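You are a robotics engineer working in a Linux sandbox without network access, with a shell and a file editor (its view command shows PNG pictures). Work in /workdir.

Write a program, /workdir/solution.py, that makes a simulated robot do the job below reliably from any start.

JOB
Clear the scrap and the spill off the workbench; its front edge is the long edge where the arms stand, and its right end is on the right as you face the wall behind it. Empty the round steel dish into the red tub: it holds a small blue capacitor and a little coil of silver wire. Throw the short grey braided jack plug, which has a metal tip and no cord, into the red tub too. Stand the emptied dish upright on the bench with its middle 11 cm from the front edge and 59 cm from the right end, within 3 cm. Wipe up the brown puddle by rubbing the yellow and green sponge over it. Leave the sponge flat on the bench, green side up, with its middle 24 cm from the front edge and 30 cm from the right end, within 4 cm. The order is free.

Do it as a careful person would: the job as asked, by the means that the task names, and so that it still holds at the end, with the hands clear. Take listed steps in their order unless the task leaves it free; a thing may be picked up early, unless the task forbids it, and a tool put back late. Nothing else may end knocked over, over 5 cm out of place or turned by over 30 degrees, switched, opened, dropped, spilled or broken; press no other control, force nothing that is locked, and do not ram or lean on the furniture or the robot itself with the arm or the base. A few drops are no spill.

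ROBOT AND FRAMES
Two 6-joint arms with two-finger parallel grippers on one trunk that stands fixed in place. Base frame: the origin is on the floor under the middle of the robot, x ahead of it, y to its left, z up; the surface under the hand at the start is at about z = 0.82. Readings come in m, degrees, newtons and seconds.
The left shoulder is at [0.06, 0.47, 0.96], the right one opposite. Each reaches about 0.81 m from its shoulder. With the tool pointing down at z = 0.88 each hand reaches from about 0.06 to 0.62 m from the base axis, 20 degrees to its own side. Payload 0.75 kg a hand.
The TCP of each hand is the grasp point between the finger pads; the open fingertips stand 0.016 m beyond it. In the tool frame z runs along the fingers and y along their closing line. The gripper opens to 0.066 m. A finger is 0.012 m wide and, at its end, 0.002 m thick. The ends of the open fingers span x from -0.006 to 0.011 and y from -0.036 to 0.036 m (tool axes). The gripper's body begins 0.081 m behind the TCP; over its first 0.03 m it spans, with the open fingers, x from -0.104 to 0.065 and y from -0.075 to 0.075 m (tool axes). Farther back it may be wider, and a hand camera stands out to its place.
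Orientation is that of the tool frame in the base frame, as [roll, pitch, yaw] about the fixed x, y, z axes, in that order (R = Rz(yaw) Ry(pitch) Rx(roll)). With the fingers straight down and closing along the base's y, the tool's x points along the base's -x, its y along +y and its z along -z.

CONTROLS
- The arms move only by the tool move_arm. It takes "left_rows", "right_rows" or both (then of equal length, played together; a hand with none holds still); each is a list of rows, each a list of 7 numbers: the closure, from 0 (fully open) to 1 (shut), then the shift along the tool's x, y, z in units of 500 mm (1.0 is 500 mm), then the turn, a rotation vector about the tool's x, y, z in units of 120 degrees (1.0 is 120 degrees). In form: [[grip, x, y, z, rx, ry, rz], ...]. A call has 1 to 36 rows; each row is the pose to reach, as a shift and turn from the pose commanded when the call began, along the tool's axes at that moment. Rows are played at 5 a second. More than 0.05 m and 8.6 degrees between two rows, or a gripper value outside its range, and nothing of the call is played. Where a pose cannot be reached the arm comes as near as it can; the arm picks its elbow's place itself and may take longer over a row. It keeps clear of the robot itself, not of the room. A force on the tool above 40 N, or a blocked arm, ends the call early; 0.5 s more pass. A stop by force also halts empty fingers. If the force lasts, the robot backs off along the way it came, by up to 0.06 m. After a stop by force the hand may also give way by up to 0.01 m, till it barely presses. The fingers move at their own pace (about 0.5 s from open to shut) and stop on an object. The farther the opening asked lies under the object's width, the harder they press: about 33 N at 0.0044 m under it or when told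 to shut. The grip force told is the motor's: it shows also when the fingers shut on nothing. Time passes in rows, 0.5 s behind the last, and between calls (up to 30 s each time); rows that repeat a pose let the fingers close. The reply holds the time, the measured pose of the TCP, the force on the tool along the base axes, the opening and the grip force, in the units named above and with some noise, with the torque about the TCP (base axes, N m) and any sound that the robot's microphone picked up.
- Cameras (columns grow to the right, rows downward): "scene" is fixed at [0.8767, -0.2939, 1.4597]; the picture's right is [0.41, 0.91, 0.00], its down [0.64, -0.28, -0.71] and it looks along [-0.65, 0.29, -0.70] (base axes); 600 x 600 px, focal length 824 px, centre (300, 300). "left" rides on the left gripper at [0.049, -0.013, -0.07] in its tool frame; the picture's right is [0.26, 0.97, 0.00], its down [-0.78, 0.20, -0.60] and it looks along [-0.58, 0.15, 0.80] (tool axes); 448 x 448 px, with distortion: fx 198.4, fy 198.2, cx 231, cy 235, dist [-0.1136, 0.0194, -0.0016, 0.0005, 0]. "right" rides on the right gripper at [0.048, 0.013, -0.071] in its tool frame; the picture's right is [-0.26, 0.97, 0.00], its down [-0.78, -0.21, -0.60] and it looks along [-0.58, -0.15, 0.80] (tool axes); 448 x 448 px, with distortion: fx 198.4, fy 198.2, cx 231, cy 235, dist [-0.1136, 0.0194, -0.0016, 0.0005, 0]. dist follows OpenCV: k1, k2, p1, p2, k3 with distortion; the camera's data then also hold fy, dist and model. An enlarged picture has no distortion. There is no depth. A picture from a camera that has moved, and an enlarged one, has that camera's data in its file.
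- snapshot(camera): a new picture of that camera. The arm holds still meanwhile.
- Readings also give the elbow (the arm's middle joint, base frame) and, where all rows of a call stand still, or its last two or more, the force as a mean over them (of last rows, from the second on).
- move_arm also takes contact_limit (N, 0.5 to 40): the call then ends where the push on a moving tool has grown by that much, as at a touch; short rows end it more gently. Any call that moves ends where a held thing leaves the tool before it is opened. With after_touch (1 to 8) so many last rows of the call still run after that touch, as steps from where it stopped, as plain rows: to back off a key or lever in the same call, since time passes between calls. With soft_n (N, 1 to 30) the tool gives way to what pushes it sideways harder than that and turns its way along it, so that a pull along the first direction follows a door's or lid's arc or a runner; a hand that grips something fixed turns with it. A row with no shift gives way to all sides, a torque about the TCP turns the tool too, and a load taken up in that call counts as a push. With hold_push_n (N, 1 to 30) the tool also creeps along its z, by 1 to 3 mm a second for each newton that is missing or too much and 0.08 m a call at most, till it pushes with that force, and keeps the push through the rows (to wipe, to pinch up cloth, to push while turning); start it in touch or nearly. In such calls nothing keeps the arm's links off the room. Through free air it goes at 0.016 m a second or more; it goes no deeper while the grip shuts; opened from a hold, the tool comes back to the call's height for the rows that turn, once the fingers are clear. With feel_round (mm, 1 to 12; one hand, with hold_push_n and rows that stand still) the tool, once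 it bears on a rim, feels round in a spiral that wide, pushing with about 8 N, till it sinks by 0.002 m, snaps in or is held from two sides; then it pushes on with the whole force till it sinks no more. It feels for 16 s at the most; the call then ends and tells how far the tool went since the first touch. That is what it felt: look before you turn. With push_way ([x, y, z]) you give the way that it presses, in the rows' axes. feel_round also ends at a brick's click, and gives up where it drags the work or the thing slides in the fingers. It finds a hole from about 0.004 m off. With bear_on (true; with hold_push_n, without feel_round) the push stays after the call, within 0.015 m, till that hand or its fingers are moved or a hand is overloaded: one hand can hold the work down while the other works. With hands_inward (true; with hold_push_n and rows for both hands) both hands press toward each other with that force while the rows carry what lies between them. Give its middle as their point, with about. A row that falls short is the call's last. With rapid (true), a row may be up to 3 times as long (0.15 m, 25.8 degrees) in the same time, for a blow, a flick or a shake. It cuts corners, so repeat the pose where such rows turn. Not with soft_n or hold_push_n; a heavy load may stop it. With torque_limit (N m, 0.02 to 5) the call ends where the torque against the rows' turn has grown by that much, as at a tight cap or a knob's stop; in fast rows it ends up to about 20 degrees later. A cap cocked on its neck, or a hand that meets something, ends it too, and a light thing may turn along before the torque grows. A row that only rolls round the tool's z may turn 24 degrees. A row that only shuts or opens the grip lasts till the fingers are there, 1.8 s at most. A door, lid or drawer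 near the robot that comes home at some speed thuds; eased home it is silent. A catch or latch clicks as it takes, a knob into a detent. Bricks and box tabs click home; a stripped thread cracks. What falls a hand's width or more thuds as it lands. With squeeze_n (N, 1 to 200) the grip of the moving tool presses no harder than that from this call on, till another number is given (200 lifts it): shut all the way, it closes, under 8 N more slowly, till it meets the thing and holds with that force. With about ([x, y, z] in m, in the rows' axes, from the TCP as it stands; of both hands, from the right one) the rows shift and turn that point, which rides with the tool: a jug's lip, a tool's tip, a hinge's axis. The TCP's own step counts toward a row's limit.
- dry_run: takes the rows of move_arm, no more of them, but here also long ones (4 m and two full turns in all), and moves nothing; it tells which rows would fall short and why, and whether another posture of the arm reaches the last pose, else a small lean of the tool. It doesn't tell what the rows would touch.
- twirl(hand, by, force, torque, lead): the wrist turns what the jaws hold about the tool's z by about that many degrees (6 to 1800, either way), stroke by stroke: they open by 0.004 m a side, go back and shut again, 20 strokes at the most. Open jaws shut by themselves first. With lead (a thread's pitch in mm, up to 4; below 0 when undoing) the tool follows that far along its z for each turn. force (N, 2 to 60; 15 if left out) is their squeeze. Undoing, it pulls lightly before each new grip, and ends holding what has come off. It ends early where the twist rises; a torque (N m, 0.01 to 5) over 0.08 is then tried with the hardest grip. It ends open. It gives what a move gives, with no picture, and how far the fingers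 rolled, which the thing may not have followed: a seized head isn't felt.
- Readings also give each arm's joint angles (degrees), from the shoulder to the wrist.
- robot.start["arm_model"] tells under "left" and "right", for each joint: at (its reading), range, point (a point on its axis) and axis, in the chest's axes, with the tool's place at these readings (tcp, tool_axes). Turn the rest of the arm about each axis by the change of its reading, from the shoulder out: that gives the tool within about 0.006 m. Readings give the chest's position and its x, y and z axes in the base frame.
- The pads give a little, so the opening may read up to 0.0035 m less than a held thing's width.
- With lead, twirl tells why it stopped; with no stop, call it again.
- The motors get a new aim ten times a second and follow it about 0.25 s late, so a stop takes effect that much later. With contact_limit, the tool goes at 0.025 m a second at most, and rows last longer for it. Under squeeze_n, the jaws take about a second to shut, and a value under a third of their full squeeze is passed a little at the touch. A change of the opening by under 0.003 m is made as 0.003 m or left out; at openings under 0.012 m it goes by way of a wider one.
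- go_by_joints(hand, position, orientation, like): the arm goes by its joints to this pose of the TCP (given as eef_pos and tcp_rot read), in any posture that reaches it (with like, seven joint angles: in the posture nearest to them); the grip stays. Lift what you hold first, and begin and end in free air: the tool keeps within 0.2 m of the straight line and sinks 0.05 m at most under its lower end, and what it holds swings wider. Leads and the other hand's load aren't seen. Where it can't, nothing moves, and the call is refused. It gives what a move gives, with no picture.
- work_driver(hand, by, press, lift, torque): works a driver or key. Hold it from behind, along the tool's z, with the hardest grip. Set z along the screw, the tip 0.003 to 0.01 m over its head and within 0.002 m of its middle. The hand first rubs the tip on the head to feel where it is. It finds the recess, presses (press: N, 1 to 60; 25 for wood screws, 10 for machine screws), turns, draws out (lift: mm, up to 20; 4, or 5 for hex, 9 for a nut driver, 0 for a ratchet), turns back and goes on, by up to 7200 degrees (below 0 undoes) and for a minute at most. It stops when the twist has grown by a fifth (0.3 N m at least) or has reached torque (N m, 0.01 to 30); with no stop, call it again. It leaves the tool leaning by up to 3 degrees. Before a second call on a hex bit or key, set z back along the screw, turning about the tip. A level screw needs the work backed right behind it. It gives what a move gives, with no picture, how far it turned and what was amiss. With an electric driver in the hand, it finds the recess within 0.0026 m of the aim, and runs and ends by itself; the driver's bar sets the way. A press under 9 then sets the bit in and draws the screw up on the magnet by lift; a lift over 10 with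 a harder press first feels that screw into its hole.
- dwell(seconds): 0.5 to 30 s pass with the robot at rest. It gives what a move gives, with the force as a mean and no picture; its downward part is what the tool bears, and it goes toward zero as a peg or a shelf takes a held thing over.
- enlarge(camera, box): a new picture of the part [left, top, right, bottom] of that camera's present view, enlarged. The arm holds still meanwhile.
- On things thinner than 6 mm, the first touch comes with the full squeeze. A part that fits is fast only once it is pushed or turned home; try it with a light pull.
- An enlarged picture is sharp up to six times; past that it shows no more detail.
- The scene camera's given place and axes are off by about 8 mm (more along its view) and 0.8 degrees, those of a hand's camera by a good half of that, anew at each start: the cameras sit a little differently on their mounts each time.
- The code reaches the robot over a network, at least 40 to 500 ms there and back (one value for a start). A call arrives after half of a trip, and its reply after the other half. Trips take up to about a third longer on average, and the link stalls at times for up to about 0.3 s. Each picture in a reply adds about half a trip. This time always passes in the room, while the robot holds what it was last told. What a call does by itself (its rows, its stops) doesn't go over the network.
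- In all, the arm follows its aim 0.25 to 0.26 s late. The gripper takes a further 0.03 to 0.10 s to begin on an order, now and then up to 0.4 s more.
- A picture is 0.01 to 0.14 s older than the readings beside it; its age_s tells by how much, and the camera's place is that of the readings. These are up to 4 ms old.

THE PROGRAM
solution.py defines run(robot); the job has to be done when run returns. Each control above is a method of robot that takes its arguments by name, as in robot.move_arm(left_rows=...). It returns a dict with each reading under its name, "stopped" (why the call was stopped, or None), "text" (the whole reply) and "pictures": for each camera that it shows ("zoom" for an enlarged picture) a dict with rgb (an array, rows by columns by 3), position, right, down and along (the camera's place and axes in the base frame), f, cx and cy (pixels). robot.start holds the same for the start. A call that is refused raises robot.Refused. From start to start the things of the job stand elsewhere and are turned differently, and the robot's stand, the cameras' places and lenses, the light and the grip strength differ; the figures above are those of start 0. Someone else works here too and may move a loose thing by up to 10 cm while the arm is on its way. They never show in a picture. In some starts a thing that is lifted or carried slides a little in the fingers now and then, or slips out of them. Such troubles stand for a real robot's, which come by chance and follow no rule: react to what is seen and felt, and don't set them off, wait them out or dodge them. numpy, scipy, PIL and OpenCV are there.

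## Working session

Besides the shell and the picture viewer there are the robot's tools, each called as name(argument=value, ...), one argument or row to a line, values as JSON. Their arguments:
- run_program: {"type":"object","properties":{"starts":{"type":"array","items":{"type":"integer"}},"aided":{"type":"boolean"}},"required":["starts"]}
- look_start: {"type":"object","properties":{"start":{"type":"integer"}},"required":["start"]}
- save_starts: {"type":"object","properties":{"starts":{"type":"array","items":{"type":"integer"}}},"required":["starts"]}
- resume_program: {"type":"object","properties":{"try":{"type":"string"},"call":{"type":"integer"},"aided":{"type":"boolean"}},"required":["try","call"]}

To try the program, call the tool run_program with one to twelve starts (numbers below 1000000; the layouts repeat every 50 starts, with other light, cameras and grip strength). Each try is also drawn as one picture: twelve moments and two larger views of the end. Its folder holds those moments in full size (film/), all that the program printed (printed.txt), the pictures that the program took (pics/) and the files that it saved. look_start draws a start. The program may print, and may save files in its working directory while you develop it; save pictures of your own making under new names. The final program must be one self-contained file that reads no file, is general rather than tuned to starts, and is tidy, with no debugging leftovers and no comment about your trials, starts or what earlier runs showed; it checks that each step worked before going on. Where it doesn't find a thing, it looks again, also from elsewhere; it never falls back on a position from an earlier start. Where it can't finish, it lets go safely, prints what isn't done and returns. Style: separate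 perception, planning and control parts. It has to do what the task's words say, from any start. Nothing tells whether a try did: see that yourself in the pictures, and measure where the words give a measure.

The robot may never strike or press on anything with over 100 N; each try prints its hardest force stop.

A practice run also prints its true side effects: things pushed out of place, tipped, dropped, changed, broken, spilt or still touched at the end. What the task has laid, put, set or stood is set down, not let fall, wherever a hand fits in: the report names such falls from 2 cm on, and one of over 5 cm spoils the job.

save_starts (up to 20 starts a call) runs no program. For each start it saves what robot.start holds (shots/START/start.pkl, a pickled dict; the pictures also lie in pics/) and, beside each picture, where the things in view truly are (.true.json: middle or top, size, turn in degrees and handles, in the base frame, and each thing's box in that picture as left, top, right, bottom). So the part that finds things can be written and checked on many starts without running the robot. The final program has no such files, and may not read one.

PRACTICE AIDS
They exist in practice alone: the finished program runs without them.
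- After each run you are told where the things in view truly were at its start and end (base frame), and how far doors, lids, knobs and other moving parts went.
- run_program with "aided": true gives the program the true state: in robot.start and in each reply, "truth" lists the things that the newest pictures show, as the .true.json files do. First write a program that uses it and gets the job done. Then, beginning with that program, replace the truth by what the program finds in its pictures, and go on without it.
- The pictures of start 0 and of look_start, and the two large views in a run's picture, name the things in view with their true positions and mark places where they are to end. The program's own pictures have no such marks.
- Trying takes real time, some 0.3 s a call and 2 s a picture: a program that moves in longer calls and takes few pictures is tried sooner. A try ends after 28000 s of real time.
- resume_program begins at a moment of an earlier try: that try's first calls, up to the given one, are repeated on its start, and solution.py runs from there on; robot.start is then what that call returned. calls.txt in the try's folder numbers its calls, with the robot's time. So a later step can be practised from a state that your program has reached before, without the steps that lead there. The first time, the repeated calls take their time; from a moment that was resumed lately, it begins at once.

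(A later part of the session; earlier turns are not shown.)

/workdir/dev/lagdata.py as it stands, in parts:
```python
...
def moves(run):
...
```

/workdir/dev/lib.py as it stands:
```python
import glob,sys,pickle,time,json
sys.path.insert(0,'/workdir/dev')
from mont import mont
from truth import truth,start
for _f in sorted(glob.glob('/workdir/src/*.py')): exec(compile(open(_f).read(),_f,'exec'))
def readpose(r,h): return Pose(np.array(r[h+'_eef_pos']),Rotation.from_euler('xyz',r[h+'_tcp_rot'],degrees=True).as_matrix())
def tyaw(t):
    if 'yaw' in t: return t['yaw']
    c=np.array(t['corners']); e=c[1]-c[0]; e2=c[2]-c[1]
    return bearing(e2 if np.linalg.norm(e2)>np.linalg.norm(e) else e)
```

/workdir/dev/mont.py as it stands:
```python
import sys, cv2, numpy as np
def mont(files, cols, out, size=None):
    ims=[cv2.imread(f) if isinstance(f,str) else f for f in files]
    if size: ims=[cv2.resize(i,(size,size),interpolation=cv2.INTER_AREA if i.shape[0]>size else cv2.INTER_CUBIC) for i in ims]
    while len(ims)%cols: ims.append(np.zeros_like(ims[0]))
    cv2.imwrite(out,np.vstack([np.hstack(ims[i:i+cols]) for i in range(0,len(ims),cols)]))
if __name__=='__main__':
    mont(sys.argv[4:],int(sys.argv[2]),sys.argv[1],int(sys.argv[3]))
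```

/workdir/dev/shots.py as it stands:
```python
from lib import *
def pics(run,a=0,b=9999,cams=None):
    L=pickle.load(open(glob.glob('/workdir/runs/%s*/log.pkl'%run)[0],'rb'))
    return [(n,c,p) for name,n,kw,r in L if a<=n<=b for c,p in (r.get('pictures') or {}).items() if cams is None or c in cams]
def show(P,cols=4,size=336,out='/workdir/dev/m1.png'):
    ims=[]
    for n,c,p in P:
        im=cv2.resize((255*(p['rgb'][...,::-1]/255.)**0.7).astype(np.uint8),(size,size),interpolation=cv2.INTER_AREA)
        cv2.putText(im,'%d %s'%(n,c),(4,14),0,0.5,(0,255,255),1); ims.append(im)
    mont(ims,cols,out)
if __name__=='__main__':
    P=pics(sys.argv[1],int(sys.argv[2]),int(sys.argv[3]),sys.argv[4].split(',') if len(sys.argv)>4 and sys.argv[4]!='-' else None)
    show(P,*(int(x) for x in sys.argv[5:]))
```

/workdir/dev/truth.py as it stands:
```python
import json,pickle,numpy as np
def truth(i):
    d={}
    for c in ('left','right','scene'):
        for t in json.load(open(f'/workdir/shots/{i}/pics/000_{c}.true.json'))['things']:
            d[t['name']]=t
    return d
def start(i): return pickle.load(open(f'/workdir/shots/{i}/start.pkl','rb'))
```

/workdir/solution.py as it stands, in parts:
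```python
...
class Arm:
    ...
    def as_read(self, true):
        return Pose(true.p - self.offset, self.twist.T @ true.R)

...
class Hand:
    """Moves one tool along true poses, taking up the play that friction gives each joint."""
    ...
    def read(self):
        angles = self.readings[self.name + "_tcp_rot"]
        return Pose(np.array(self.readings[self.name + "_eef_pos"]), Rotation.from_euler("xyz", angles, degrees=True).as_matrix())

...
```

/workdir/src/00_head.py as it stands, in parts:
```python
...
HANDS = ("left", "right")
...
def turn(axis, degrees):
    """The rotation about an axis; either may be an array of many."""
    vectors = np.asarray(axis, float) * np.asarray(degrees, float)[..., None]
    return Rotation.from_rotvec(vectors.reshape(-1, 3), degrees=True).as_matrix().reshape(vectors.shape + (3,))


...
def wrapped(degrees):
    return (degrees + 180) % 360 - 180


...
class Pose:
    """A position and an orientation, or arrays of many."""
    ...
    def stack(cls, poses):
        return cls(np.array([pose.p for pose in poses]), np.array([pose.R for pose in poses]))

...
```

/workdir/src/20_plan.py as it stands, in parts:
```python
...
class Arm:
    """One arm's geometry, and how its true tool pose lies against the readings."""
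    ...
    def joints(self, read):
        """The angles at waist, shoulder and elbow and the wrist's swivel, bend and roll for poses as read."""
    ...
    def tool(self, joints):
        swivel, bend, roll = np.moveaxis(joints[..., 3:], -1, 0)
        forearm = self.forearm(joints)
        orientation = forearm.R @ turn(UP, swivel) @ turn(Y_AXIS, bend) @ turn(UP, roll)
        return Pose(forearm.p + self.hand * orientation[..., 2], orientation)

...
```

```bash
cd /workdir/dev; cat > lag2.py <<'E'
from lagdata import *
np.set_printoptions(precision=2,suppress=True,linewidth=200,floatmode='fixed')
for run in sorted(glob.glob('/workdir/runs/01[12]_*')):
    M=moves(run)
    for h in HANDS:
        s=run[-10:]+' '+h[0]
        for j in (0,1,2):
            for sg in (1,-1):
                v=[wrapped(o['q'][-1]-o['m'])[j] for o in M if o['h']==h and not o['stop'] and sg*(o['q'][-1,j]-o['q'][max(-4,-len(o['q'])),j])>0.3 and sg*(o['m'][j]-o['m0'][j])>0.5]
                s+=' | %s%d %s'%('+-'[sg<0],j,np.percentile(v,[10,50,90]) if len(v)>1 else '      -      ')
        print(s)
E
python lag2.py
```

```text
011_start0 l | +0 [-1.38  0.23  0.34] | -0 [-0.29 -0.28 -0.26] | +1 [-0.07  0.68  1.04] | -1 [-1.75 -1.12 -0.57] | +2 [-0.18  0.52  0.82] | -2 [-1.10 -0.82  0.91]
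011_start0 r | +0 [-0.01  0.15  0.70] | -0 [-0.40 -0.11  0.57] | +1 [0.18 0.44 2.05] | -1 [-1.77 -1.16 -0.09] | +2 [-0.71  0.50  0.75] | -2 [-5.08 -0.60  0.06]
011_start1 l | +0 [-0.69  0.05  0.27] | -0 [-0.43 -0.29 -0.21] | +1 [-0.04  0.52  1.03] | -1 [-2.15 -1.60 -0.60] | +2 [-0.07  0.41  0.76] | -2 [-0.82 -0.32  0.30]
011_start1 r | +0 [0.01 0.11 0.25] | -0 [-0.28  0.03  0.48] | +1 [0.39 0.52 0.76] | -1 [-1.88 -1.41 -0.64] | +2 [0.03 0.34 0.92] | -2 [-0.78 -0.58 -0.20]
012_start2 l | +0 [-0.46 -0.01  0.06] | -0 [-0.39 -0.24 -0.11] | +1 [0.08 0.22 0.88] | -1 [-2.59 -1.52 -0.39] | +2 [0.31 0.64 0.74] | -2 [-0.77 -0.38  0.09]
012_start2 r | +0 [-0.14  0.06  0.16] | -0 [-1.23 -0.73 -0.27] | +1 [-0.90 -0.41  0.50] | -1 [-3.16 -2.53 -0.95] | +2 [0.09 0.23 0.55] | -2 [-1.19 -0.71 -0.50]
012_start3 l | +0 [-0.88 -0.41 -0.04] | -0 [-0.32 -0.20 -0.07] | +1 [-0.28  0.29  0.68] | -1 [-1.84 -0.87 -0.63] | +2 [-0.05  0.20  0.71] | -2 [-1.20 -0.77  0.29]
012_start3 r | +0 [0.11 0.26 0.69] | -0 [-0.25  0.00  3.79] | +1 [0.15 0.82 2.47] | -1 [-1.57 -0.19  3.05] | +2 [-2.72  0.44  0.99] | -2 [-6.61 -3.75  0.03]
012_start4 l | +0 [-0.83  0.07  0.28] | -0 [-0.32 -0.25 -0.13] | +1 [0.17 0.50 0.93] | -1 [-2.24 -1.30 -0.46] | +2 [-0.08  0.24  0.72] | -2 [-0.65 -0.28  0.24]
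012_start4 r | +0 [-0.30 -0.02  0.28] | -0 [-1.07 -0.40  0.40] | +1 [-0.41  0.25  0.65] | -1 [-1.56 -1.42 -0.17] | +2 [0.09 0.27 0.46] | -2 [-0.99 -0.38  0.42]
012_start5 l | +0 [-0.47  0.01  0.33] | -0 [-0.30 -0.17 -0.06] | +1 [0.19 0.51 0.94] | -1 [-1.99 -1.23 -0.37] | +2 [-0.24  0.34  0.82] | -2 [-0.84 -0.41  0.12]
012_start5 r | +0 [0.01 0.02 0.19] | -0 [-0.19  0.17  0.75] | +1 [0.48 0.74 0.95] | -1 [-1.40 -1.38 -0.55] | +2 [-0.21  0.33  0.61] | -2 [-0.62 -0.34 -0.11]
012_start6 l | +0 [-0.91  0.06  0.15] | -0 [-0.36 -0.28 -0.04] | +1 [0.33 0.53 1.00] | -1 [-2.21 -0.99 -0.50] | +2 [-0.06  0.34  0.58] | -2 [-1.20 -0.70 -0.20]
012_start6 r | +0 [0.19 0.23 0.28] | -0 [0.15 0.64 0.89] | +1 [0.30 0.67 1.05] | -1 [-1.13 -0.68 -0.46] | +2 [-0.20  0.08  0.59] | -2 [-1.06 -0.62 -0.36]
012_start7 l | +0 [-0.86  0.06  0.25] | -0 [-0.26 -0.17 -0.05] | +1 [0.09 0.43 0.85] | -1 [-2.24 -1.38 -0.27] | +2 [0.09 0.63 0.96] | -2 [-0.67 -0.13  0.15]
012_start7 r | +0 [0.13 0.23 0.54] | -0 [-0.09  0.09  0.50] | +1 [0.67 0.71 0.82] | -1 [-1.30 -1.09 -0.98] | +2 [0.06 0.51 0.59] | -2 [-1.11 -0.65 -0.03]
012_start8 l | +0 [-2.22  0.06  0.19] | -0 [-0.32 -0.16 -0.07] | +1 [0.37 0.49 1.02] | -1 [-1.72 -0.46  1.06] | +2 [0.11 0.37 0.68] | -2 [-0.91 -0.68 -0.05]
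012_start8 r | +0 [0.11 0.22 0.48] | -0 [0.03 0.12 0.56] | +1 [0.35 0.55 0.82] | -1 [-1.01 -0.79 -0.57] | +2 [0.17 0.39 0.75] | -2 [-0.62 -0.32 -0.17]
012_start9 l | +0 [-0.67  0.06  0.17] | -0       -       | +1       -       | -1 [-1.02 -0.72 -0.42] | +2 [0.07 0.20 0.32] | -2       -      
012_start9 r | +0       -       | -0 [-0.10 -0.05  0.01] | +1 [0.59 0.60 0.62] | -1 [-0.97 -0.84 -0.71] | +2 [0.29 0.37 0.44] | -2 [-0.51 -0.48 -0.45]
```

```bash
cd /workdir/dev; python lagdata.py 012_start8 left 0 40 | cut -c1-150; python lagdata.py 012_start8 right 0 88 | cut -c1-150;  python lagdata.py 012_start8 right 0 88 | wc -l; grep -n "moved left" ../runs/012_start8/notes.txt | cut -c1-130 | head -12
```

```text
8 4 lead [ 0.14  0.47  0.07  0.01 -0.14  0.41] lastdq [  1.14   8.95 -15.40] moved [  5.14  25.11 -38.96] q [56.00 13.00] 
10 11 lead [-0.29 -1.07  0.32  0.74 -0.30 -0.29] lastdq [ 3.47 -2.01  2.45] moved [ 28.24 -43.84  68.85] q [12.00 82.00] 
12 14 lead [-1.35 -0.40  0.04  1.11  0.31 -1.34] lastdq [0.00 0.00 0.00] moved [ 15.33 -28.70  19.44] q [-17.00 101.00] 
15 22 lead [-0.26  0.99 -0.84  0.49 -0.02 -0.02] lastdq [-0.83  2.48 -1.79] moved [-34.04  42.26  -9.92] q [26.00 91.00] 
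16 4 lead [-0.23  0.89 -0.74  0.58 -0.03 -0.19] lastdq [0.00 0.00 0.00] moved [-2.32  7.59 -6.48] q [33.00 85.00] 
18 7 lead [-0.12  0.66  0.27  0.38 -0.04 -0.37] lastdq [-0.07  0.31  0.30] moved [-0.61  2.57  2.29] q [36.00 87.00] 
20 2 lead [ 0.17  1.00  0.52  0.17 -0.54 -0.30] lastdq [0.05 0.31 0.32] moved [0.01 0.84 0.40] q [37.00 88.00] 
22 5 lead [ 0.20  1.03  0.46  0.16 -0.42 -0.06] lastdq [0.00 0.00 0.00] moved [-0.03 -0.04  0.07] q [37.00 88.00] 
23 6 lead [-0.03 -1.21 -0.68  0.39  0.40 -0.15] lastdq [-0.00 -0.40 -0.25] moved [ 0.21 -1.98 -1.30] q [35.00 86.00] 
25 14 lead [ 0.19  0.15  0.15  0.31 -0.38 -0.27] lastdq [ 0.00  0.00 -0.00] moved [  4.29  24.04 -53.52] q [59.00 33.00] 
27 11 lead [-0.01  0.49  0.48  0.60 -0.24 -0.27] lastdq [0.00 0.32 0.53] moved [0.32 2.20 7.35] q [61.00 40.00] 
28 5 lead [-0.03  0.52  0.19  0.60  0.03 -0.28] lastdq [0.00 0.00 0.00] moved [ 0.02 -0.03  0.29] q [61.00 40.00] 
29 8 lead [-0.33 -1.72 -0.71  0.68  0.40 -0.08] lastdq [-0.04 -0.13 -1.23] moved [-0.08 -1.65 -7.58] q [59.00 33.00] 
30 2 lead [-0.19 -1.63 -0.92  0.41  0.33  0.07] lastdq [-0.10 -0.06 -3.35] moved [-0.35 -0.57 -6.10] q [59.00 27.00] 
33 22 lead [-0.53 -0.46  0.10  0.71  0.29 -0.64] lastdq [ 1.42 -2.30  1.33] moved [ 16.54 -61.82  68.78] q [-3.00 96.00] 
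34 8 lead [-1.11 -0.29  0.12  0.99  0.15 -0.94] lastdq [0.00 0.00 0.00] moved [ 14.57 -14.64   5.48] q [-18.00 101.00] 
37 22 lead [-0.06  1.07 -0.89  0.27 -0.51  0.25] lastdq [-0.67  2.02 -1.37] moved [-38.29  33.23 -11.08] q [15.00 90.00] 
38 20 lead [-0.20  0.43 -0.23  0.53 -0.15 -0.15] lastdq [ 0.00 -0.00  0.00] moved [ -4.98  46.67 -51.50] q [62.00 38.00] 
40 6 lead [ 0.15  0.44  0.48 -0.17 -0.54  0.24] lastdq [0.03 0.11 0.59] moved [-0.02  1.36  3.16] q [64.00 42.00] 
1 2 lead [-0.06  0.77 -0.75  0.05  0.41 -0.03] lastdq [ 0.00  0.49 -4.33] moved [ 0.06  0.89 -8.10] q [17.00 64.00] 
2 2 lead [ 0.12  0.38  0.87  0.02 -0.74  0.21] lastdq [-0.53  2.12  0.75] moved [-1.36  4.61  1.34] q [22.00 65.00] 
4 8 lead [ 0.01 -1.06  0.33 -0.39  0.23 -0.15] lastdq [-3.53 -1.17  0.33] moved [-23.83 -15.71  12.36] q [ 6.00 78.00] 
6 5 lead [ 0.68 -0.52  0.11 -1.02  0.40  0.37] lastdq [-4.44 -2.42  1.54] moved [-18.87 -15.11  12.39] q [-9.00 90.00] 
4
5:  8   7.8     moved left Pose([0.36 0.03 1.04] yaw 0.0 tilt 0.0) err [-0.1 -0.8 -1.4] [0.1 0.2 0.1] F [-15.5, 21.2, -10.5] w 0.0
6: 10  10.8     moved left Pose([0.38 0.3  1.04] yaw 0.0 tilt 0.0) err [ 1.1  1.  -1.9] [-0.3  0.5 -0.2] F [13.5, -7.2, 6.1] w 0.0
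8: 12  14.5     moved left Pose([0.27 0.42 1.08] yaw 0.0 tilt 0.0) err [-1.   3.3  0.8] [-0.6 -0.5 -0.1] F [11.1, -0.9, 5.7] w 0.0
12: 16  53.2     moved left Pose([0.3464 0.1496 0.875 ] yaw -47.1 tilt 0.0) err [ 0.8  0.  -2. ] [ 0.3 -0.1 -0.4] F [-9.4, 11.3, 0
15: 18  56.9     moved left Pose([0.3441 0.1486 0.847 ] yaw -44.2 tilt 0.0) err [-0.8  0.4 -4.1] [ 0.4  0.2 -0.2] F [2.6, -0.5, 5.
18: 20  59.3     moved left Pose([0.3441 0.1486 0.835 ] yaw -44.2 tilt 0.0) err [-0.2  0.2 -0.5] [ 0.4  0.1 -0.2] F [3.3, -2.5, 13
21: 23  64.0     moved left Pose([0.3436 0.1485 0.8599] yaw -44.1 tilt 0.4) err [ 0.4  0.7 -4.4] [ 0.1  0.4 -0. ] F [-2.3, 1.5, -9
26: 25  68.9     moved left Pose([0.4605 0.0802 0.91  ] yaw -14.2 tilt 0.0) err [ 0.  -0.4 -0.8] [ 0.4  0.2 -0.3] F [-22.2, 21.2, 
31: 27  73.7     moved left Pose([0.462  0.0805 0.851 ] yaw -14.1 tilt 0.0) err [ 2.4  0.2 -1.6] [-0.2 -0.   0.3] F [5.4, -5.2, 5.
33: 29  78.8     moved left Pose([0.462  0.0805 0.91  ] yaw -14.1 tilt 0.0) err [ 1.   0.9 -6.2] [0.4 0.5 0. ] F [-1, 0.5, -7.1] w
34: 30  79.8     moved left Pose([0.462  0.0805 0.94  ] yaw -14.1 tilt 0.0) err [-0.6 -0.5  1.3] [ 0.2 -0.2 -0.1] F [-2.4, 3.5, -7
37: 34  89.8     moved left Pose([0.27 0.42 1.08] yaw 0.0 tilt 0.0) err [-4.6  2.3  4.7] [-1.  -1.   0.2] F [9.5, -4.5, 5.2] w 0.0
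```

```bash
cd /workdir/dev; cat > lag3.py <<'E'
from lib import *
np.set_printoptions(precision=2,suppress=True,linewidth=200,floatmode='fixed')
run,h,a,b=sys.argv[1],sys.argv[2],int(sys.argv[3]),int(sys.argv[4])
L=pickle.load(open('/workdir/runs/'+run+'/log.pkl','rb')); st=L[0][3]
arm=Arm(st['arm_model'][h],np.array(st['chest position'])); m=readpose(st,h); slack=np.zeros(6)
for name,n,kw,r in L:
    if name!='move_arm' or not kw.get(h+'_rows'): continue
    rows=np.array(kw[h+'_rows']); j0=arm.joints(m); c=arm.tool(j0+slack)
    Q=arm.joints(Pose.stack([c@Pose(x[1:4]*0.5,turn(x[4:],120)) for x in rows])); m=readpose(r,h)
    lead=wrapped(Q[-1]-arm.joints(m))
    if a<=n<=b: print(n,'slack0',slack[:3],'j0',j0[:3],'Qlast',Q[-3:,1],'meas',arm.joints(m)[:3],'lead',lead[:3], r[h+'_joint angles'])
    if len(np.unique(rows[:,1:],axis=0))>1 or np.any(rows[:,1:]): slack=np.clip(lead,-Hand.PLAY,Hand.PLAY)
    if r['stopped']: slack=np.zeros(6)
E
python lag3.py 012_start8 right 0 100
```

```text
1 slack0 [0.00 0.00 0.00] j0 [49.98 16.38 72.14] Qlast [17.55 18.04] meas [50.04 17.27 64.04] lead [-0.06  0.77 -0.75] [50.0, 6.1, 0.0, 75.1, -0.1, 99.6, 49.8]
2 slack0 [-0.06  0.77 -0.55] j0 [50.04 17.27 64.04] Qlast [20.14 22.27] meas [48.69 21.88 65.38] lead [0.12 0.40 1.04] [48.7, 10.7, 0.0, 76.5, 0.2, 93.5, 48.6]
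4 slack0 [0.12 0.40 0.55] j0 [48.69 21.88 65.38] Qlast [7.80 6.38 5.23] meas [24.85  6.17 77.74] lead [ 0.01 -0.94 -0.17] [24.8, -5.0, 0.0, 88.9, 0.4, 96.3, 25.0]
6 slack0 [ 0.01 -0.94 -0.17] j0 [24.85  6.17 77.74] Qlast [-4.25 -6.95 -9.36] meas [ 5.98 -8.95 90.13] lead [ 0.69 -0.42 -0.19] [6.0, -20.1, 0.0, 101.3, 0.5, 99.0, 6.2]
89 slack0 [ 0.15 -0.42 -0.19] j0 [ 5.98 -8.95 90.13] Qlast [23.30 25.55 27.82] meas [32.84 27.34 85.80] lead [ 0.17  0.48 -1.20] [32.8, 16.2, 0.0, 96.9, 9.9, 65.7, 19.4]
90 slack0 [ 0.15  0.48 -0.55] j0 [32.84 27.34 85.80] Qlast [30.13 32.48 32.48] meas [34.42 32.19 82.26] lead [ 0.03  0.29 -0.37] [34.4, 21.0, 0.0, 93.4, 11.1, 64.2, 19.5]
92 slack0 [ 0.03  0.29 -0.37] j0 [34.42 32.19 82.26] Qlast [32.35 32.49 32.72] meas [34.56 32.21 86.32] lead [0.11 0.50 0.19] [34.6, 21.0, 0.0, 97.5, 11.1, 58.0, 17.0]
93 slack0 [0.11 0.50 0.19] j0 [34.56 32.21 86.32] Qlast [40.49 40.69 40.90] meas [41.18 40.41 80.90] lead [0.02 0.49 0.17] [41.1, 29.2, 0.0, 92.1, -2.3, 60.8, 30.1]
94 slack0 [0.02 0.49 0.17] j0 [41.18 40.41 80.90] Qlast [39.20 40.64 41.52] meas [41.19 40.58 81.31] lead [0.11 0.94 0.07] [41.2, 29.4, 0.0, 92.4, -2.0, 60.2, 30.2]
96 slack0 [0.11 0.94 0.07] j0 [41.19 40.58 81.31] Qlast [41.52 41.52 41.52] meas [41.19 40.57 81.31] lead [0.12 0.94 0.06] [41.2, 29.4, 0.0, 92.4, -2.0, 60.1, 30.5]
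97 slack0 [0.11 0.94 0.07] j0 [41.19 40.57 81.31] Qlast [39.87 39.51 39.16] meas [41.29 40.57 80.40] lead [ 0.01 -1.41 -0.78] [41.3, 29.4, 0.0, 91.5, -1.9, 62.2, 30.1]
98 slack0 [ 0.01 -0.95 -0.55] j0 [41.29 40.57 80.40] Qlast [47.96 48.69 48.69] meas [50.14 47.68 65.03] lead [-0.06  1.01 -0.55] [50.2, 36.5, 0.0, 76.1, -2.2, 69.3, 1.7]
100 slack0 [-0.06  0.95 -0.55] j0 [50.14 47.68 65.03] Qlast [52.99 55.22 55.44] meas [50.78 54.17 56.57] lead [ 0.40  1.27 -0.49] [50.8, 43.0, 0.0, 67.7, -2.4, 71.8, 2.4]
```

```bash
cd /workdir/dev; cat >> lag3.py <<'E'
    if a<=n<=b: print('     cmd z',(c.p[2],), np.array([(c@Pose(x[1:4]*0.5,turn(x[4:],120))).p[2] for x in rows])[-6:]*1000,'read z',m.p[2], 'lead all',lead)
E
python lag3.py 012_start8 right 92 94; grep -n "^ 9[0-5]" ../runs/012_start8/notes.txt | cut -c1-170; grep -n "STRADDLE" ../src/*.py | head
```

```text
92 slack0 [ 0.03  0.29 -0.37] j0 [34.42 32.19 82.26] Qlast [32.35 32.49 32.72] meas [34.56 32.21 86.32] lead [0.11 0.50 0.19] [34.6, 21.0, 0.0, 97.5, 11.1, 58.0, 17.0]
     cmd z (np.float64(0.8978575716029694),) [892.42 888.69 884.39 879.52 874.05] read z 0.879 lead all [ 0.11  0.50  0.19 -0.38 -0.14 -0.07]
93 slack0 [0.11 0.50 0.19] j0 [34.56 32.21 86.32] Qlast [40.49 40.69 40.90] meas [41.18 40.41 80.90] lead [0.02 0.49 0.17] [41.1, 29.2, 0.0, 92.1, -2.3, 60.8, 30.1]
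     cmd z (np.float64(0.8741425598344891),) [845.20 843.97 842.75 839.40 836.20 833.06] read z 0.8376 lead all [0.02 0.49 0.17 0.25 0.07 0.00]
94 slack0 [0.02 0.49 0.17] j0 [41.18 40.41 80.90] Qlast [39.20 40.64 41.52] meas [41.19 40.58 81.31] lead [0.11 0.94 0.07] [41.2, 29.4, 0.0, 92.4, -2.0, 60.2, 30.2]
     cmd z (np.float64(0.8330700159830856),) [845.24 833.77 826.80] read z 0.8344 lead all [0.11 0.94 0.07 0.25 0.04 0.05]
102: 90 192.6     moved right Pose([ 0.4055 -0.1916  0.9075] yaw 7.2 tilt 12.0) err [ 0.7  1.5 -9.5] [-0.6  1.   0.2] F [-12.6, -8.8, 0.9] w 0.066
103: 91 192.6   look right 66 Pose([ 0.4067 -0.1891  0.9005] yaw 5.9 tilt 12.2) [1.1 2.  2.3] [ 2.   0.3 -4.1]
104: 91 192.6 find sponge Thing(0.4041 -0.1847 7.7) true [[0.4, -0.183, 0.836], None, None]
105: 92 196.2     moved right Pose([ 0.4052 -0.1925  0.8805] yaw 7.7 tilt 12.0) err [0.5 1.3 0.8] [ 0.3 -0.2  0.1] F [3.3, 1.1, 5] w 0.066
106: 94 202.4     moved right Pose([ 0.403  -0.1768  0.845 ] yaw 7.7 tilt 0.0) err [-1.2 -1.4 -8.3] [-0.6  0.6  0.1] F [-1.2, -1, 11.3] w 0.0658
107: 95 202.4   look right 13 Pose([ 0.401  -0.1773  0.8351] yaw 7.7 tilt 0.7) [0.3 2.9 0.7] [ 2.2  0.2 -4.2]
../src/20_plan.py:191:STRADDLE = [(12, 0.004, 0.035), (12, 0.004, 0.008), (12, 0.004, -0.008), (12, -0.002, -0.008), (0, -0.006, -0.010), (0, -0.008, -0.021)]
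../src/20_plan.py:202:            for roll, beside, over in STRADDLE:
```

```bash
cd /workdir/dev; cat > /tmp/t.py <<'E'
from lib import *
np.set_printoptions(precision=4,suppress=True,linewidth=200)
L=pickle.load(open('/workdir/runs/012_start8/log.pkl','rb')); st=L[0][3]; h='right'
arm=Arm(st['arm_model'][h],np.array(st['chest position']))
r=[r for name,n,kw,r in L if name=='move_arm' and n==94][0]
m=readpose(r,h); print(m.p, arm.joints(m), arm.tool(arm.joints(m)).p)
g=Pose(m.p+[0.0012,0.0014,0.0083],turn(np.array([0.6,-0.6,-0.1]),1)@m.R); print(arm.joints(g))
print(arm.upper,arm.fore,arm.hand)
for n0 in (93,94):
    kw=[kw for name,n,kw,r in L if name=='move_arm' and n==n0][0]; print(np.array(kw['right_rows'])[-3:,1:4]*500)
E
PYTHONPATH=. python /tmp/t.py
```

```text
Traceback (most recent call last):
  File "/tmp/t.py", line 1, in <module>
    from lib import *
  File "/workdir/dev/lib.py", line 3, in <module>
    from mont import mont
  File "/workdir/dev/mont.py", line 1, in <module>
    import sys, cv2, numpy as np
ModuleNotFoundError: No module named 'cv2'
```

```bash
cd /workdir/dev; echo $PYTHONPATH; cp /tmp/t.py t0.py; python t0.py
```

```text
[ 0.4007 -0.1802  0.8344] [41.1905 40.5767 81.3078 -2.0647 60.0527 30.3341] [ 0.4007 -0.1802  0.8344]
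[41.1978 39.5702 81.2133 -1.9914 60.309  30.3955]
0.30583364759293585 0.300051278950782 0.19971171723261505
[[-2.3382  8.0037 36.6288]
 [-0.6314  6.83   39.6888]
 [ 1.0198  5.6969 42.6796]]
[[ -1.3293  -0.7154 -12.192 ]
 [ -0.0185   1.1322  -0.7659]
 [  1.4108   1.6127   6.2287]]
```

```bash
cd /workdir/dev; cat > replay.py <<'E'
import pickle,sys,glob,os
def load(run,current=False):
    """returns (namespace, fake robot) for replaying a logged run"""
    d=glob.glob('/workdir/runs/%s*'%run)[0]; L=pickle.load(open(d+'/log.pkl','rb'))
    src=''.join(open(f).read() for f in sorted(glob.glob('/workdir/src/*.py'))) if current else open(d+'/solution.py').read().split('# ================================================================ dev recorder')[0]
    import types; m=types.ModuleType('sol'); sys.modules['sol']=m; exec(compile(src,'sol','exec'),m.__dict__)
    class End(BaseException): pass
    class Fake:
        class Refused(Exception): pass
        start=L[0][3]; n=0; calls=[e for e in L[1:] if e[0]!='view']
        def __getattr__(s,name):
            def call(**kw):
                if s.n>=len(s.calls) or s.calls[s.n][0]!=name: raise End(s.n)
                s.n+=1; return dict(s.calls[s.n-1][3],text='')
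            return call
    Fake.End=End
    return m,Fake()
E
cat > t0.py <<'E'
from replay import *
import numpy as np
np.set_printoptions(precision=2,suppress=True,linewidth=200)
m,f=load('012_start8')
p=m.Hand._play
def play(s,poses,**k):
    s0=s.slack.copy(); j0=s.arm.joints(s.read); g=s.arm.joints(s.arm.as_read(poses[-1])); p(s,poses,**k)
    if s.name=='right': print(f.n,'slack0',s0[:3],'j0',j0[:3],'goal',g[:3],'meas',s.arm.joints(s.read)[:3],'slack',s.slack[:3])
m.Hand._play=play
try: m.run(f)
except BaseException as e: print(repr(e)[:100])
E
time python t0.py
```

```text
1 slack0 [0. 0. 0.] j0 [49.98 16.38 72.14] goal [49.98 17.09 63.84] meas [50.04 17.27 64.04] slack [-0.06  0.77 -0.55]
2 slack0 [-0.06  0.77 -0.55] j0 [50.04 17.27 64.04] goal [48.96 21.32 65.87] meas [48.69 21.88 65.38] slack [0.12 0.4  0.55]
4 slack0 [0.12 0.4  0.55] j0 [48.69 21.88 65.38] goal [25.02  6.18 77.02] meas [24.85  6.17 77.74] slack [ 0.01 -0.94 -0.17]
6 slack0 [ 0.01 -0.94 -0.17] j0 [24.85  6.17 77.74] goal [ 6.83 -8.41 89.39] meas [ 5.98 -8.95 90.13] slack [ 0.15 -0.42 -0.19]
89 slack0 [ 0.15 -0.42 -0.19] j0 [ 5.6  -9.93 90.64] goal [32.91 25.87 86.27] meas [32.84 27.34 85.8 ] slack [ 0.15 -0.52 -0.09]
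90 slack0 [ 0.15 -0.52 -0.09] j0 [32.84 27.34 85.8 ] goal [34.31 30.53 82.93] meas [34.42 32.19 82.26] slack [ 0.04 -0.71  0.12]
92 slack0 [ 0.04 -0.71  0.12] j0 [34.42 32.19 82.26] goal [34.53 32.22 86.44] meas [34.56 32.21 86.32] slack [ 0.12 -0.49  0.55]
93 slack0 [ 0.12 -0.49  0.55] j0 [34.56 32.21 86.32] goal [41.09 38.96 81.07] meas [41.18 40.41 80.9 ] slack [ 0.06 -0.5   0.55]
94 slack0 [ 0.06 -0.5   0.55] j0 [41.18 40.41 80.9 ] goal [41.19 39.58 81.21] meas [41.19 40.58 81.31] slack [ 0.15 -0.05  0.45]
97 slack0 [ 0.15 -0.05  0.45] j0 [41.19 40.57 81.31] goal [41.19 39.11 80.54] meas [41.29 40.57 80.4 ] slack [ 0.04 -0.95 -0.41]
98 slack0 [ 0.04 -0.95 -0.41] j0 [41.29 40.57 80.4 ] goal [49.95 47.76 65.16] meas [50.14 47.68 65.03] slack [-0.03  0.95 -0.42]
100 slack0 [-0.03  0.95 -0.42] j0 [50.14 47.68 65.03] goal [51.06 54.48 56.79] meas [50.78 54.17 56.57] slack [ 0.15  0.95 -0.33]
Stopped('stopped in row 20 (right hand): the force on the tool passed its limit at 40 N (the reading
real	1m21.486s
user	1m5.451s
sys	0m10.992s
```

```bash
cd /workdir/dev; cat > lag4.py <<'E'
from lagdata import *
np.set_printoptions(precision=2,suppress=True,linewidth=200,floatmode='fixed')
D=[]
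for k,run in enumerate(sorted(glob.glob('/workdir/runs/01[12]_*'))):
    seg={h:0 for h in HANDS}
    for o in moves(run):
        o['g']=(k,o['h'],seg[o['h']])
        if o['stop']: seg[o['h']]+=1
        else: D.append(o)
for j in range(6):
    X=[];y=[];G=[]
    for o in D:
        q=np.unwrap(o['q'][:,j],period=360); d=np.diff(q); nz=np.flatnonzero(np.abs(d)>0.01)
        if not len(nz) or o['z']<0.868 or len(d)==22: continue
        s=np.sign(d[nz[-1]]); run=0
        for v in d[::-1]:
            if v*s<-0.01: break
            run+=v*s
        if run<2.6*Hand.PLAY[j]+0.3: continue
        m=o['m']; lever=0.306*np.sin(np.radians(m[1]))+0.3*np.sin(np.radians(m[1]+m[2]))
        if lever<0.28 or abs(m[3])>25: continue
        lever-=0.45
        if j==2: lever=0.3*np.sin(np.radians(m[1]+m[2]))-0.27
        X.append([s,lever,s*lever,s*min(abs(d[nz[-1]]),2.5)]); y.append(wrapped(o['q'][-1]-o['m'])[j]); G.append(o['g'])
    gs=sorted(set(G)); A=np.c_[X,[[g==x for x in gs] for g in G]].astype(float); y=np.array(y)
    f=least_squares(lambda c:np.r_[A@c-y,c[4:]*0.01],np.zeros(A.shape[1]),loss='soft_l1',f_scale=0.1); r=A@f.x-y
    print(j,len(y),'half,lever,half*lever,speed',f.x[:4],'resid',np.percentile(np.abs(r),[50,80,95]),'offs',np.percentile(f.x[4:],[10,50,90]))
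    if j in(1,2):
        for g in gs:
            i=np.array([x==g for x in G]); 
            if i.sum()>7: print('   ',g,i.sum(),'half resid %.2f'%np.mean(-r[i]*A[i,0]),end='')
        print()
E
python lag4.py
```

```text
0 71 half,lever,half*lever,speed [0.02 0.97 0.83 0.03] resid [0.06 0.21 0.37] offs [-0.27 -0.04  0.17]
1 94 half,lever,half*lever,speed [ 1.09 -3.96  1.05 -0.04] resid [0.13 0.45 1.07] offs [-0.99 -0.46 -0.27]

2 120 half,lever,half*lever,speed [ 0.88 -0.52 -0.29 -0.25] resid [0.21 0.73 2.10] offs [-0.49 -0.14  0.42]
    (5, 'left', 0) 8 half resid -0.42    (6, 'left', 0) 8 half resid 0.23    (7, 'left', 0) 8 half resid -0.16
3 36 half,lever,half*lever,speed [ 0.27 -1.63  2.09 -0.26] resid [0.04 0.32 0.60] offs [-0.21  0.34  0.91]
4 118 half,lever,half*lever,speed [ 0.20 -2.67  1.21  0.05] resid [0.19 0.44 1.84] offs [-0.39 -0.10  0.13]
5 88 half,lever,half*lever,speed [ 0.14  1.06  1.12 -0.01] resid [0.11 0.30 0.49] offs [-0.26 -0.07  0.12]
```

```bash
cd /workdir/dev; python - <<'E'
from shots import *
for s in (5,7,8):
    L=pickle.load(open('/workdir/runs/012_start%d/log.pkl'%s,'rb'))
    for name,n,kw,r in L[-5:]:
        if name=='move_arm': print(s,n,r['right_eef_pos'],r['right_tcp_rot'],r['right_width'],r['right_gripper_force'],r['right_force'])
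print(sorted(glob.glob('/workdir/runs/012_start5/film/*'))[-3:])
ims=[cv2.resize(cv2.imread(f),(640,480)) for s in (5,7) for f in sorted(glob.glob('/workdir/runs/012_start%d/film/*'%s))[-2:]]
print(cv2.imread(sorted(glob.glob('/workdir/runs/012_start5/film/*'))[-1]).shape, cv2.imread('/workdir/runs/012_start5/film.png').shape)
ims=[cv2.imread('/workdir/runs/012_start%d/film.png'%s) for s in (5,7)]
ims=[im[-im.shape[1]//2:] for im in ims]
cv2.imwrite('m1.png',np.vstack(ims))
E
```

```text
5 100 [0.3112, 0.0165, 0.8364] [179.7, -1.7, -116.3] 0.0436 6.6 [-9.5, -19.5, 2.2]
5 101 [0.2816, 0.048, 0.8365] [178.9, -2.0, -115.6] 0.0443 8.4 [3.1, 21.2, 3.3]
5 102 [0.34, 0.0189, 0.8369] [-179.3, -2.0, -119.3] 0.0443 6.6 [-2.7, -3.0, 0.3]
7 102 [0.3869, -0.0595, 0.8384] [176.9, -0.7, -138.4] 0.043 6.8 [-9.8, -15.2, 2.8]
7 103 [0.3865, -0.0272, 0.8379] [176.9, -0.6, -138.1] 0.0432 6.6 [13.0, 16.0, 3.3]
7 104 [0.3813, -0.0264, 0.8377] [176.1, -0.6, -137.3] 0.0434 6.8 [-7.4, -9.2, -1.1]
8 98 [0.384, -0.0934, 0.8507] [-177.9, -1.8, -130.8] 0.0416 0.1 [-12.5, -16.0, -0.3]
8 100 [0.395, -0.072, 0.8335] [-177.7, -2.4, -131.0] 0.0413 0.0 [-13.0, -20.0, 5.5]
8 101 [0.4052, -0.0541, 0.8333] [-178.0, -2.6, -132.2] 0.0416 0.1 [2.1, 1.7, 0.4]
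['/workdir/runs/012_start5/film/09_181s.png', '/workdir/runs/012_start5/film/10_203s.png', '/workdir/runs/012_start5/film/11_233s.png']
(400, 640, 3) (1000, 1280, 3)
```

View /workdir/dev/m1.png

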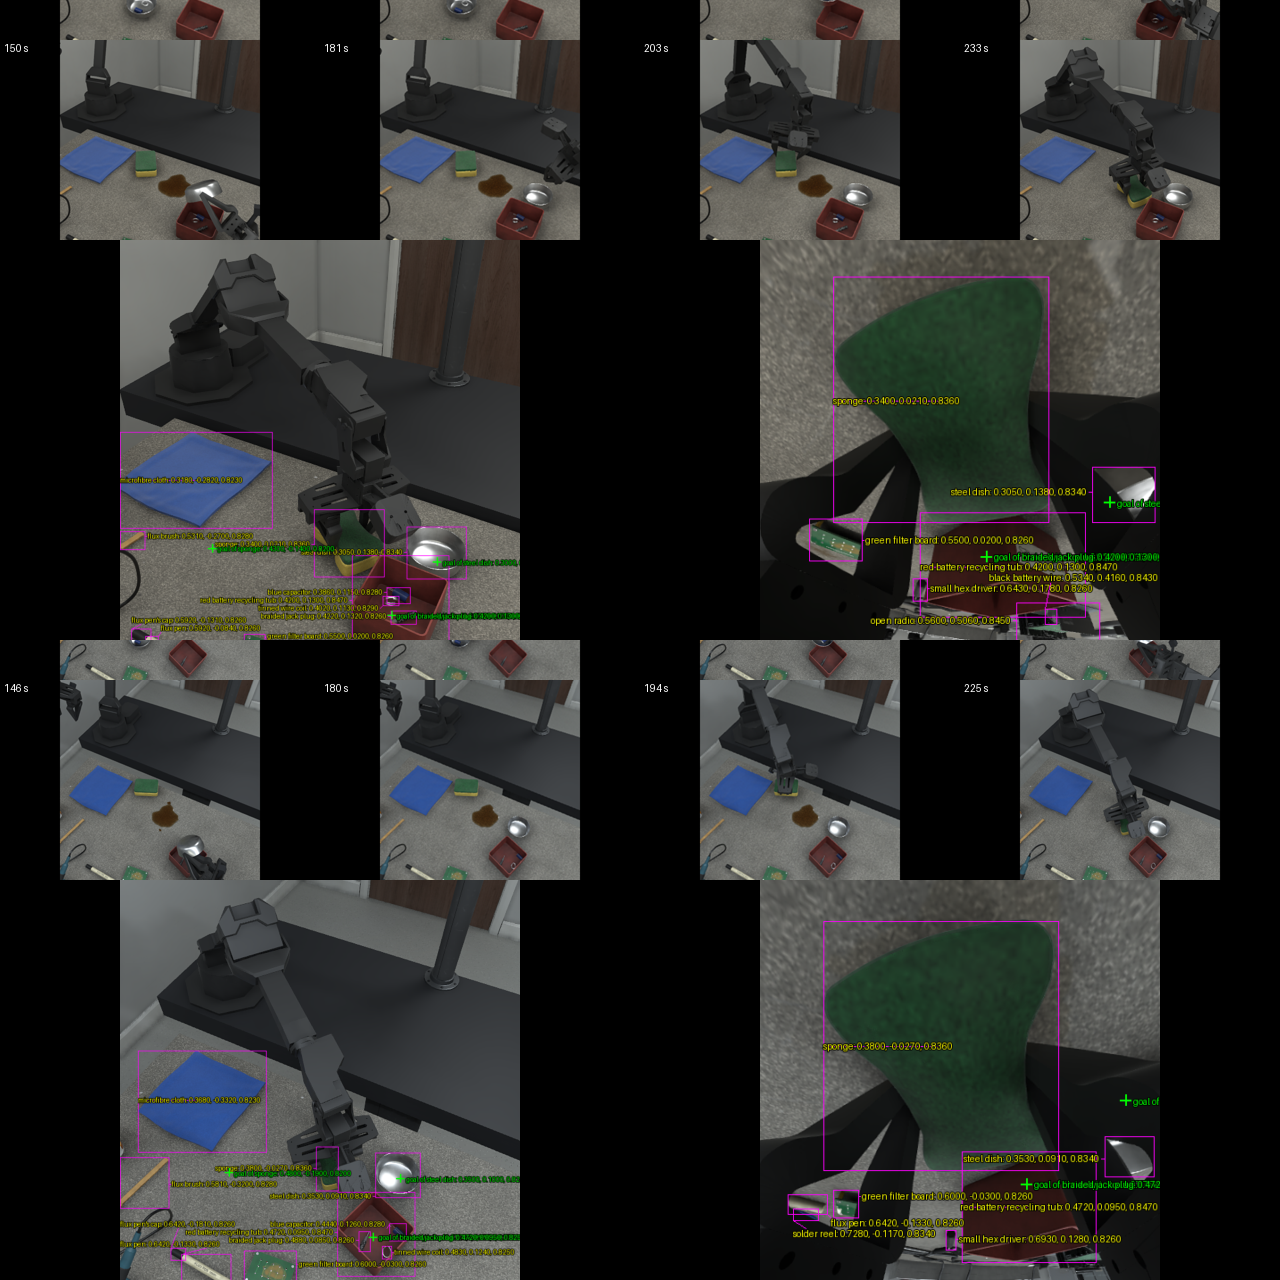

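```bash
cd /workdir/dev; cat > hist.py <<'E'
import pickle,sys,glob,numpy as np
N=dict(tub='red battery recycling tub', dish='steel dish', sponge='sponge', plug='braided jack plug', cap='blue capacitor', coil='tinned wire coil')
def hist(run,names,a=0,b=9999):
    L=pickle.load(open(glob.glob('/workdir/runs/%s*/log.pkl'%run)[0],'rb')); last={}
    for name,n,kw,r in L:
        for t in r.get('truth') or []:
            for k in names:
                if t['name']==N[k]:
                    v=np.array(t['centre']+[t.get('yaw',0)/1000,t.get('tilt',0)/1000])
                    if k not in last or np.abs(v-last[k][1]).max()>0.0025:
                        if a<=n<=b: print('  ',k,'(%s)'%(last[k][0] if k in last else ''),n,t['centre'],t.get('yaw'),t.get('tilt'))
                        last[k]=(n,v)
                    else: last[k]=(n,last[k][1])
if __name__=='__main__':
    hist(sys.argv[1],sys.argv[2].split(','),*map(int,sys.argv[3:]))
E
for s in 2 4 6; do echo == $s; python hist.py 012_start$s tub; done; for s in 2 4 6; do echo == $s; grep -A42 plan_dish_grasp ../runs/012_start$s/notes.txt | grep -v "route\|look\|find dish" | cut -c1-135 | sed -n '1p;8,24p'; done
```

```text
== 2
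   tub () 0 [0.468, 0.204, 0.847] -37.0 0
   tub (54) 55 [0.459, 0.198, 0.847] -36.0 0
== 4
   tub () 0 [0.518, 0.202, 0.847] 96.0 0
   tub (52) 53 [0.518, 0.215, 0.847] 88.0 0
== 6
   tub () 0 [0.535, 0.132, 0.847] -5.0 0
   tub (76) 77 [0.515, 0.131, 0.847] -19.0 0
== 2
 36  95.8 plan_dish_grasp left 1.09 Pose([-0.0203 -0.0316  0.0262] yaw -30.0 tilt 42.0)
 47 124.0 grip left [0] 0.0053 33.1
 48 124.0      held? dish [[0.48, -0.034, 0.835], -92, 1] cap [[0.497, -0.027, 0.83], -92, 1] coil [[0.465, -0.033, 0.828], -92, 1] plu
 49 127.1     moved left Pose([ 0.4588 -0.0673  0.8664] yaw -30.0 tilt 42.0) err [ -1.3   1.3 -10.8] [0.7 0.7 0.1] F [-2.2, 5.5, -7.8] 
 50 127.1      held? dish [[0.479, -0.034, 0.839], -93, 10] cap [[0.496, -0.028, 0.833], -93, 10] coil [[0.464, -0.033, 0.832], -93, 10
 52 137.3     moved left Pose([0.4532 0.125  0.9162] yaw 26.6 tilt 42.0) err [-0.5  2.2  3.9] [-0.8 -0.2  0.2] F [1.5, -2, 5.2] w 0.004
 53 137.3      held? dish [[0.447, 0.164, 0.912], -36, 12] cap [[0.452, 0.18, 0.906], -36, 12] coil [[0.438, 0.151, 0.905], -36, 12] pl
 53 137.3 find tub None true [[0.468, 0.204, 0.847], -37, 0]
 56 147.3     moved left Pose([0.4859 0.1698 0.9483] yaw 53.9 tilt 53.5) err [ 0.4  1.2 -2.6] [-0.1  0.3 -0.1] F [-7, 1.5, 1.1] w 0.003
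 57 148.8     moved left Pose([0.4919 0.178  0.9479] yaw 59.0 tilt 62.8) err [ 0.   1.4 -3.3] [-0.2  0.6  0. ] F [-18.4, 3.2, 1.9] w 0.
 60 148.8      held? dish [[0.438, 0.177, 0.916], -27, 103] cap [[0.456, 0.241, 0.828], -62, 72] coil [[0.477, 0.222, 0.829], 122, 90] 
 61 154.0     moved left Pose([0.4978 0.186  0.9457] yaw 63.9 tilt 72.3) err [-0.4  1.7 -3.7] [-0.2  0.5 -0.3] F [-17.6, 2.2, 2.5] w 0.
 64 154.0      held? dish [[0.461, 0.186, 0.93], -23, 109] cap [[0.456, 0.241, 0.828], -62, 72] coil [[0.477, 0.222, 0.829], 122, 90] p
 65 158.3     moved left Pose([0.5033 0.1936 0.9419] yaw 68.3 tilt 81.7) err [-0.6  1.2 -3.1] [ 0.1  0.6 -0.1] F [-19.6, 1.6, 2.8] w 0.
 68 158.3      held? dish [[0.465, 0.192, 0.932], -23, 118] cap [[0.456, 0.241, 0.828], -62, 72] coil [[0.477, 0.222, 0.829], 122, 90] 
 69 162.8     moved left Pose([0.5084 0.2006 0.9571] yaw 72.2 tilt 91.3) err [ 0.1  1.  -3.6] [-0.3  0.6  0.2] F [-19.1, 1.8, 3.4] w 0.
 72 162.8      held? dish [[0.47, 0.196, 0.951], -23, 128] cap [[0.456, 0.241, 0.828], -62, 72] coil [[0.477, 0.222, 0.829], 122, 90] p
 74 174.0     moved left Pose([0.4532 0.125  0.9162] yaw 26.6 tilt 42.0) err [ 0.7 -0.6 -1.3] [ 0.1 -0.1  0.4] F [-13, 17.9, -2.4] w 0.
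== 4
 37 102.2 plan_dish_grasp left 1.651 Pose([-0.0353 -0.0127  0.0262] yaw -67.5 tilt 42.0)
 48 129.0 grip left [0] 0.0038 29.4
 49 129.0      held? dish [[0.529, -0.083, 0.836], -92, 4] cap [[0.547, -0.077, 0.831], -92, 4] coil [[0.514, -0.082, 0.83], -92, 4] pl
 50 132.0     moved left Pose([ 0.4969 -0.0936  0.8716] yaw -68.0 tilt 42.5) err [ -1.5   2.2 -13. ] [0.7 1.1 0.3] F [-3.7, 2.4, -8.4] 
 51 132.0      held? dish [[0.526, -0.082, 0.84], -92, 10] cap [[0.544, -0.076, 0.832], -92, 10] coil [[0.511, -0.081, 0.835], -91, 10]
 53 142.5     moved left Pose([0.5003 0.1199 0.9162] yaw 12.2 tilt 42.0) err [-2.1  0.   2.5] [-0.4 -0.1  0.1] F [4.6, -4.1, -8.4] w 0.
 54 142.5      held? dish [[0.489, 0.149, 0.897], -13, 9] cap [[0.487, 0.168, 0.889], -14, 9] coil [[0.485, 0.135, 0.892], -13, 9] plug
 54 142.5 find tub None true [[0.518, 0.215, 0.847], 88, 0]
 57 152.6     moved left Pose([0.5289 0.1743 0.9583] yaw 49.5 tilt 63.0) err [0.4 0.3 0.3] [-0.7  0.2  0.1] F [-18.6, 2.6, 0.4] w 0.003
 58 154.2     moved left Pose([0.5367 0.1834 0.9577] yaw 60.1 tilt 71.4) err [-0.5  0.3 -1.4] [-0.1  0.2 -0.1] F [-18.9, 2.3, 1.3] w 0.
 61 154.2      held? dish [[0.509, 0.182, 0.934], -36, 105] cap [[0.505, 0.179, 0.828], -5, 108] coil [[0.53, 0.206, 0.825], -20, 180] 
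 62 159.8     moved left Pose([0.5442 0.1922 0.9551] yaw 69.8 tilt 80.1) err [ 0.2  0.6 -0.4] [-0.3  0.3 -0. ] F [-20.6, 3, 3] w 0.0032
 65 159.8      held? dish [[0.508, 0.183, 0.937], -42, 117] cap [[0.505, 0.179, 0.828], -5, 108] coil [[0.53, 0.206, 0.825], -20, 180] 
 66 164.7     moved left Pose([0.5514 0.2006 0.9505] yaw 77.9 tilt 88.8) err [ 0.2 -0.4 -0.9] [-0.2  0.1 -0.2] F [-21.2, 1.1, 4.4] w 0.
 69 164.7      held? dish [[0.514, 0.189, 0.937], -46, 126] cap [[0.505, 0.179, 0.828], -5, 108] coil [[0.53, 0.206, 0.825], -20, 180] 
 70 170.3     moved left Pose([0.5579 0.2082 0.9645] yaw 84.3 tilt 97.5) err [ 0.9 -0.7  0.6] [-0.5 -0.1  0.1] F [-7.2, 0.3, 4.2] w 0.0
 73 170.3      held? dish [[0.52, 0.195, 0.96], -48, 136] cap [[0.505, 0.179, 0.828], -5, 108] coil [[0.53, 0.206, 0.825], -20, 180] pl
 75 181.8     moved left Pose([0.4864 0.1246 0.9162] yaw 2.2 tilt 42.0) err [-0.1  1.9  2. ] [-0.2 -0.2  0. ] F [1, 1.2, 4.4] w 0.0032
== 6
 37 105.9 plan_dish_grasp left 1.093 Pose([-0.0243 -0.0287  0.0262] yaw -37.5 tilt 42.0)
 48 135.0 grip left [0] 0.0049 33.1
 49 135.0      held? dish [[0.532, -0.034, 0.835], -94, 1] cap [[0.548, -0.029, 0.83], -89, 1] coil [[0.516, -0.032, 0.828], -92, 1] pl
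 50 138.4     moved left Pose([ 0.5099 -0.0594  0.8681] yaw -38.1 tilt 42.8) err [-1.   1.  -7.7] [0.1 1.  0.7] F [-3.4, 4.1, -9] w 0.0
 51 138.4      held? dish [[0.53, -0.035, 0.84], -93, 12] cap [[0.544, -0.031, 0.834], -88, 12] coil [[0.513, -0.035, 0.835], -90, 12] 
 53 146.6     moved left Pose([0.5091 0.0525 0.9162] yaw 7.1 tilt 42.0) err [-0.3  0.6  4.5] [-0.2 -0.4  0.2] F [-0.2, 0.4, 3.5] w 0.00
 54 146.6      held? dish [[0.51, 0.085, 0.903], -49, 14] cap [[0.517, 0.099, 0.897], -44, 14] coil [[0.496, 0.073, 0.897], -46, 14] pl
 54 146.6 find tub None true [[0.535, 0.132, 0.847], -5, 0]
 57 157.4     moved left Pose([0.5515 0.108  0.9583] yaw 64.4 tilt 63.0) err [-1.4  2.2  3.2] [-0.4 -0.1 -0.4] F [3.6, -2.2, 6.1] w 0.0
 58 159.0     moved left Pose([0.5567 0.1187 0.9577] yaw 75.0 tilt 71.4) err [-0.4  1.8 -1.9] [-0.2  0.4  0.1] F [-0.7, 0.3, 4.5] w 0.0
 61 159.0      held? dish [[0.518, 0.101, 0.928], -11, 106] cap [[0.495, 0.114, 0.828], 78, 72] coil [[0.535, 0.158, 0.825], 121, 180] 
 62 164.4     moved left Pose([0.5617 0.1292 0.9551] yaw 84.7 tilt 80.1) err [ 1.3  1.1 -0.6] [-0.6  0.3  0.3] F [-15.3, 2.9, 3.4] w 0.
 65 164.4      held? dish [[0.532, 0.108, 0.936], -7, 114] cap [[0.495, 0.114, 0.828], 78, 72] coil [[0.535, 0.158, 0.825], 121, 180] p
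 66 171.9     moved left Pose([0.5665 0.1391 0.9505] yaw -267.2 tilt 88.8) err [ 0.4  0.3 -0.8] [-0.3  0.1 -0.1] F [-19.9, 3.9, 5.3] w 
 69 171.9      held? dish [[0.534, 0.114, 0.937], -6, 124] cap [[0.495, 0.114, 0.828], 78, 72] coil [[0.535, 0.158, 0.825], 121, 180] p
 70 177.1     moved left Pose([0.5708 0.1481 0.9645] yaw -260.8 tilt 97.5) err [ 0.4  1.  -0.8] [-0.3  0.  -0.1] F [-17.6, 2.9, 5.4] w 
 73 177.1      held? dish [[0.537, 0.123, 0.957], -6, 133] cap [[0.495, 0.114, 0.828], 78, 72] coil [[0.535, 0.158, 0.825], 121, 180] p
 75 190.0     moved left Pose([0.5091 0.0525 0.9162] yaw 7.1 tilt 42.0) err [-0.2 -0.  -1.1] [ 0.3  0.  -0.1] F [-15.8, 21.3, -1.9] w 0
```

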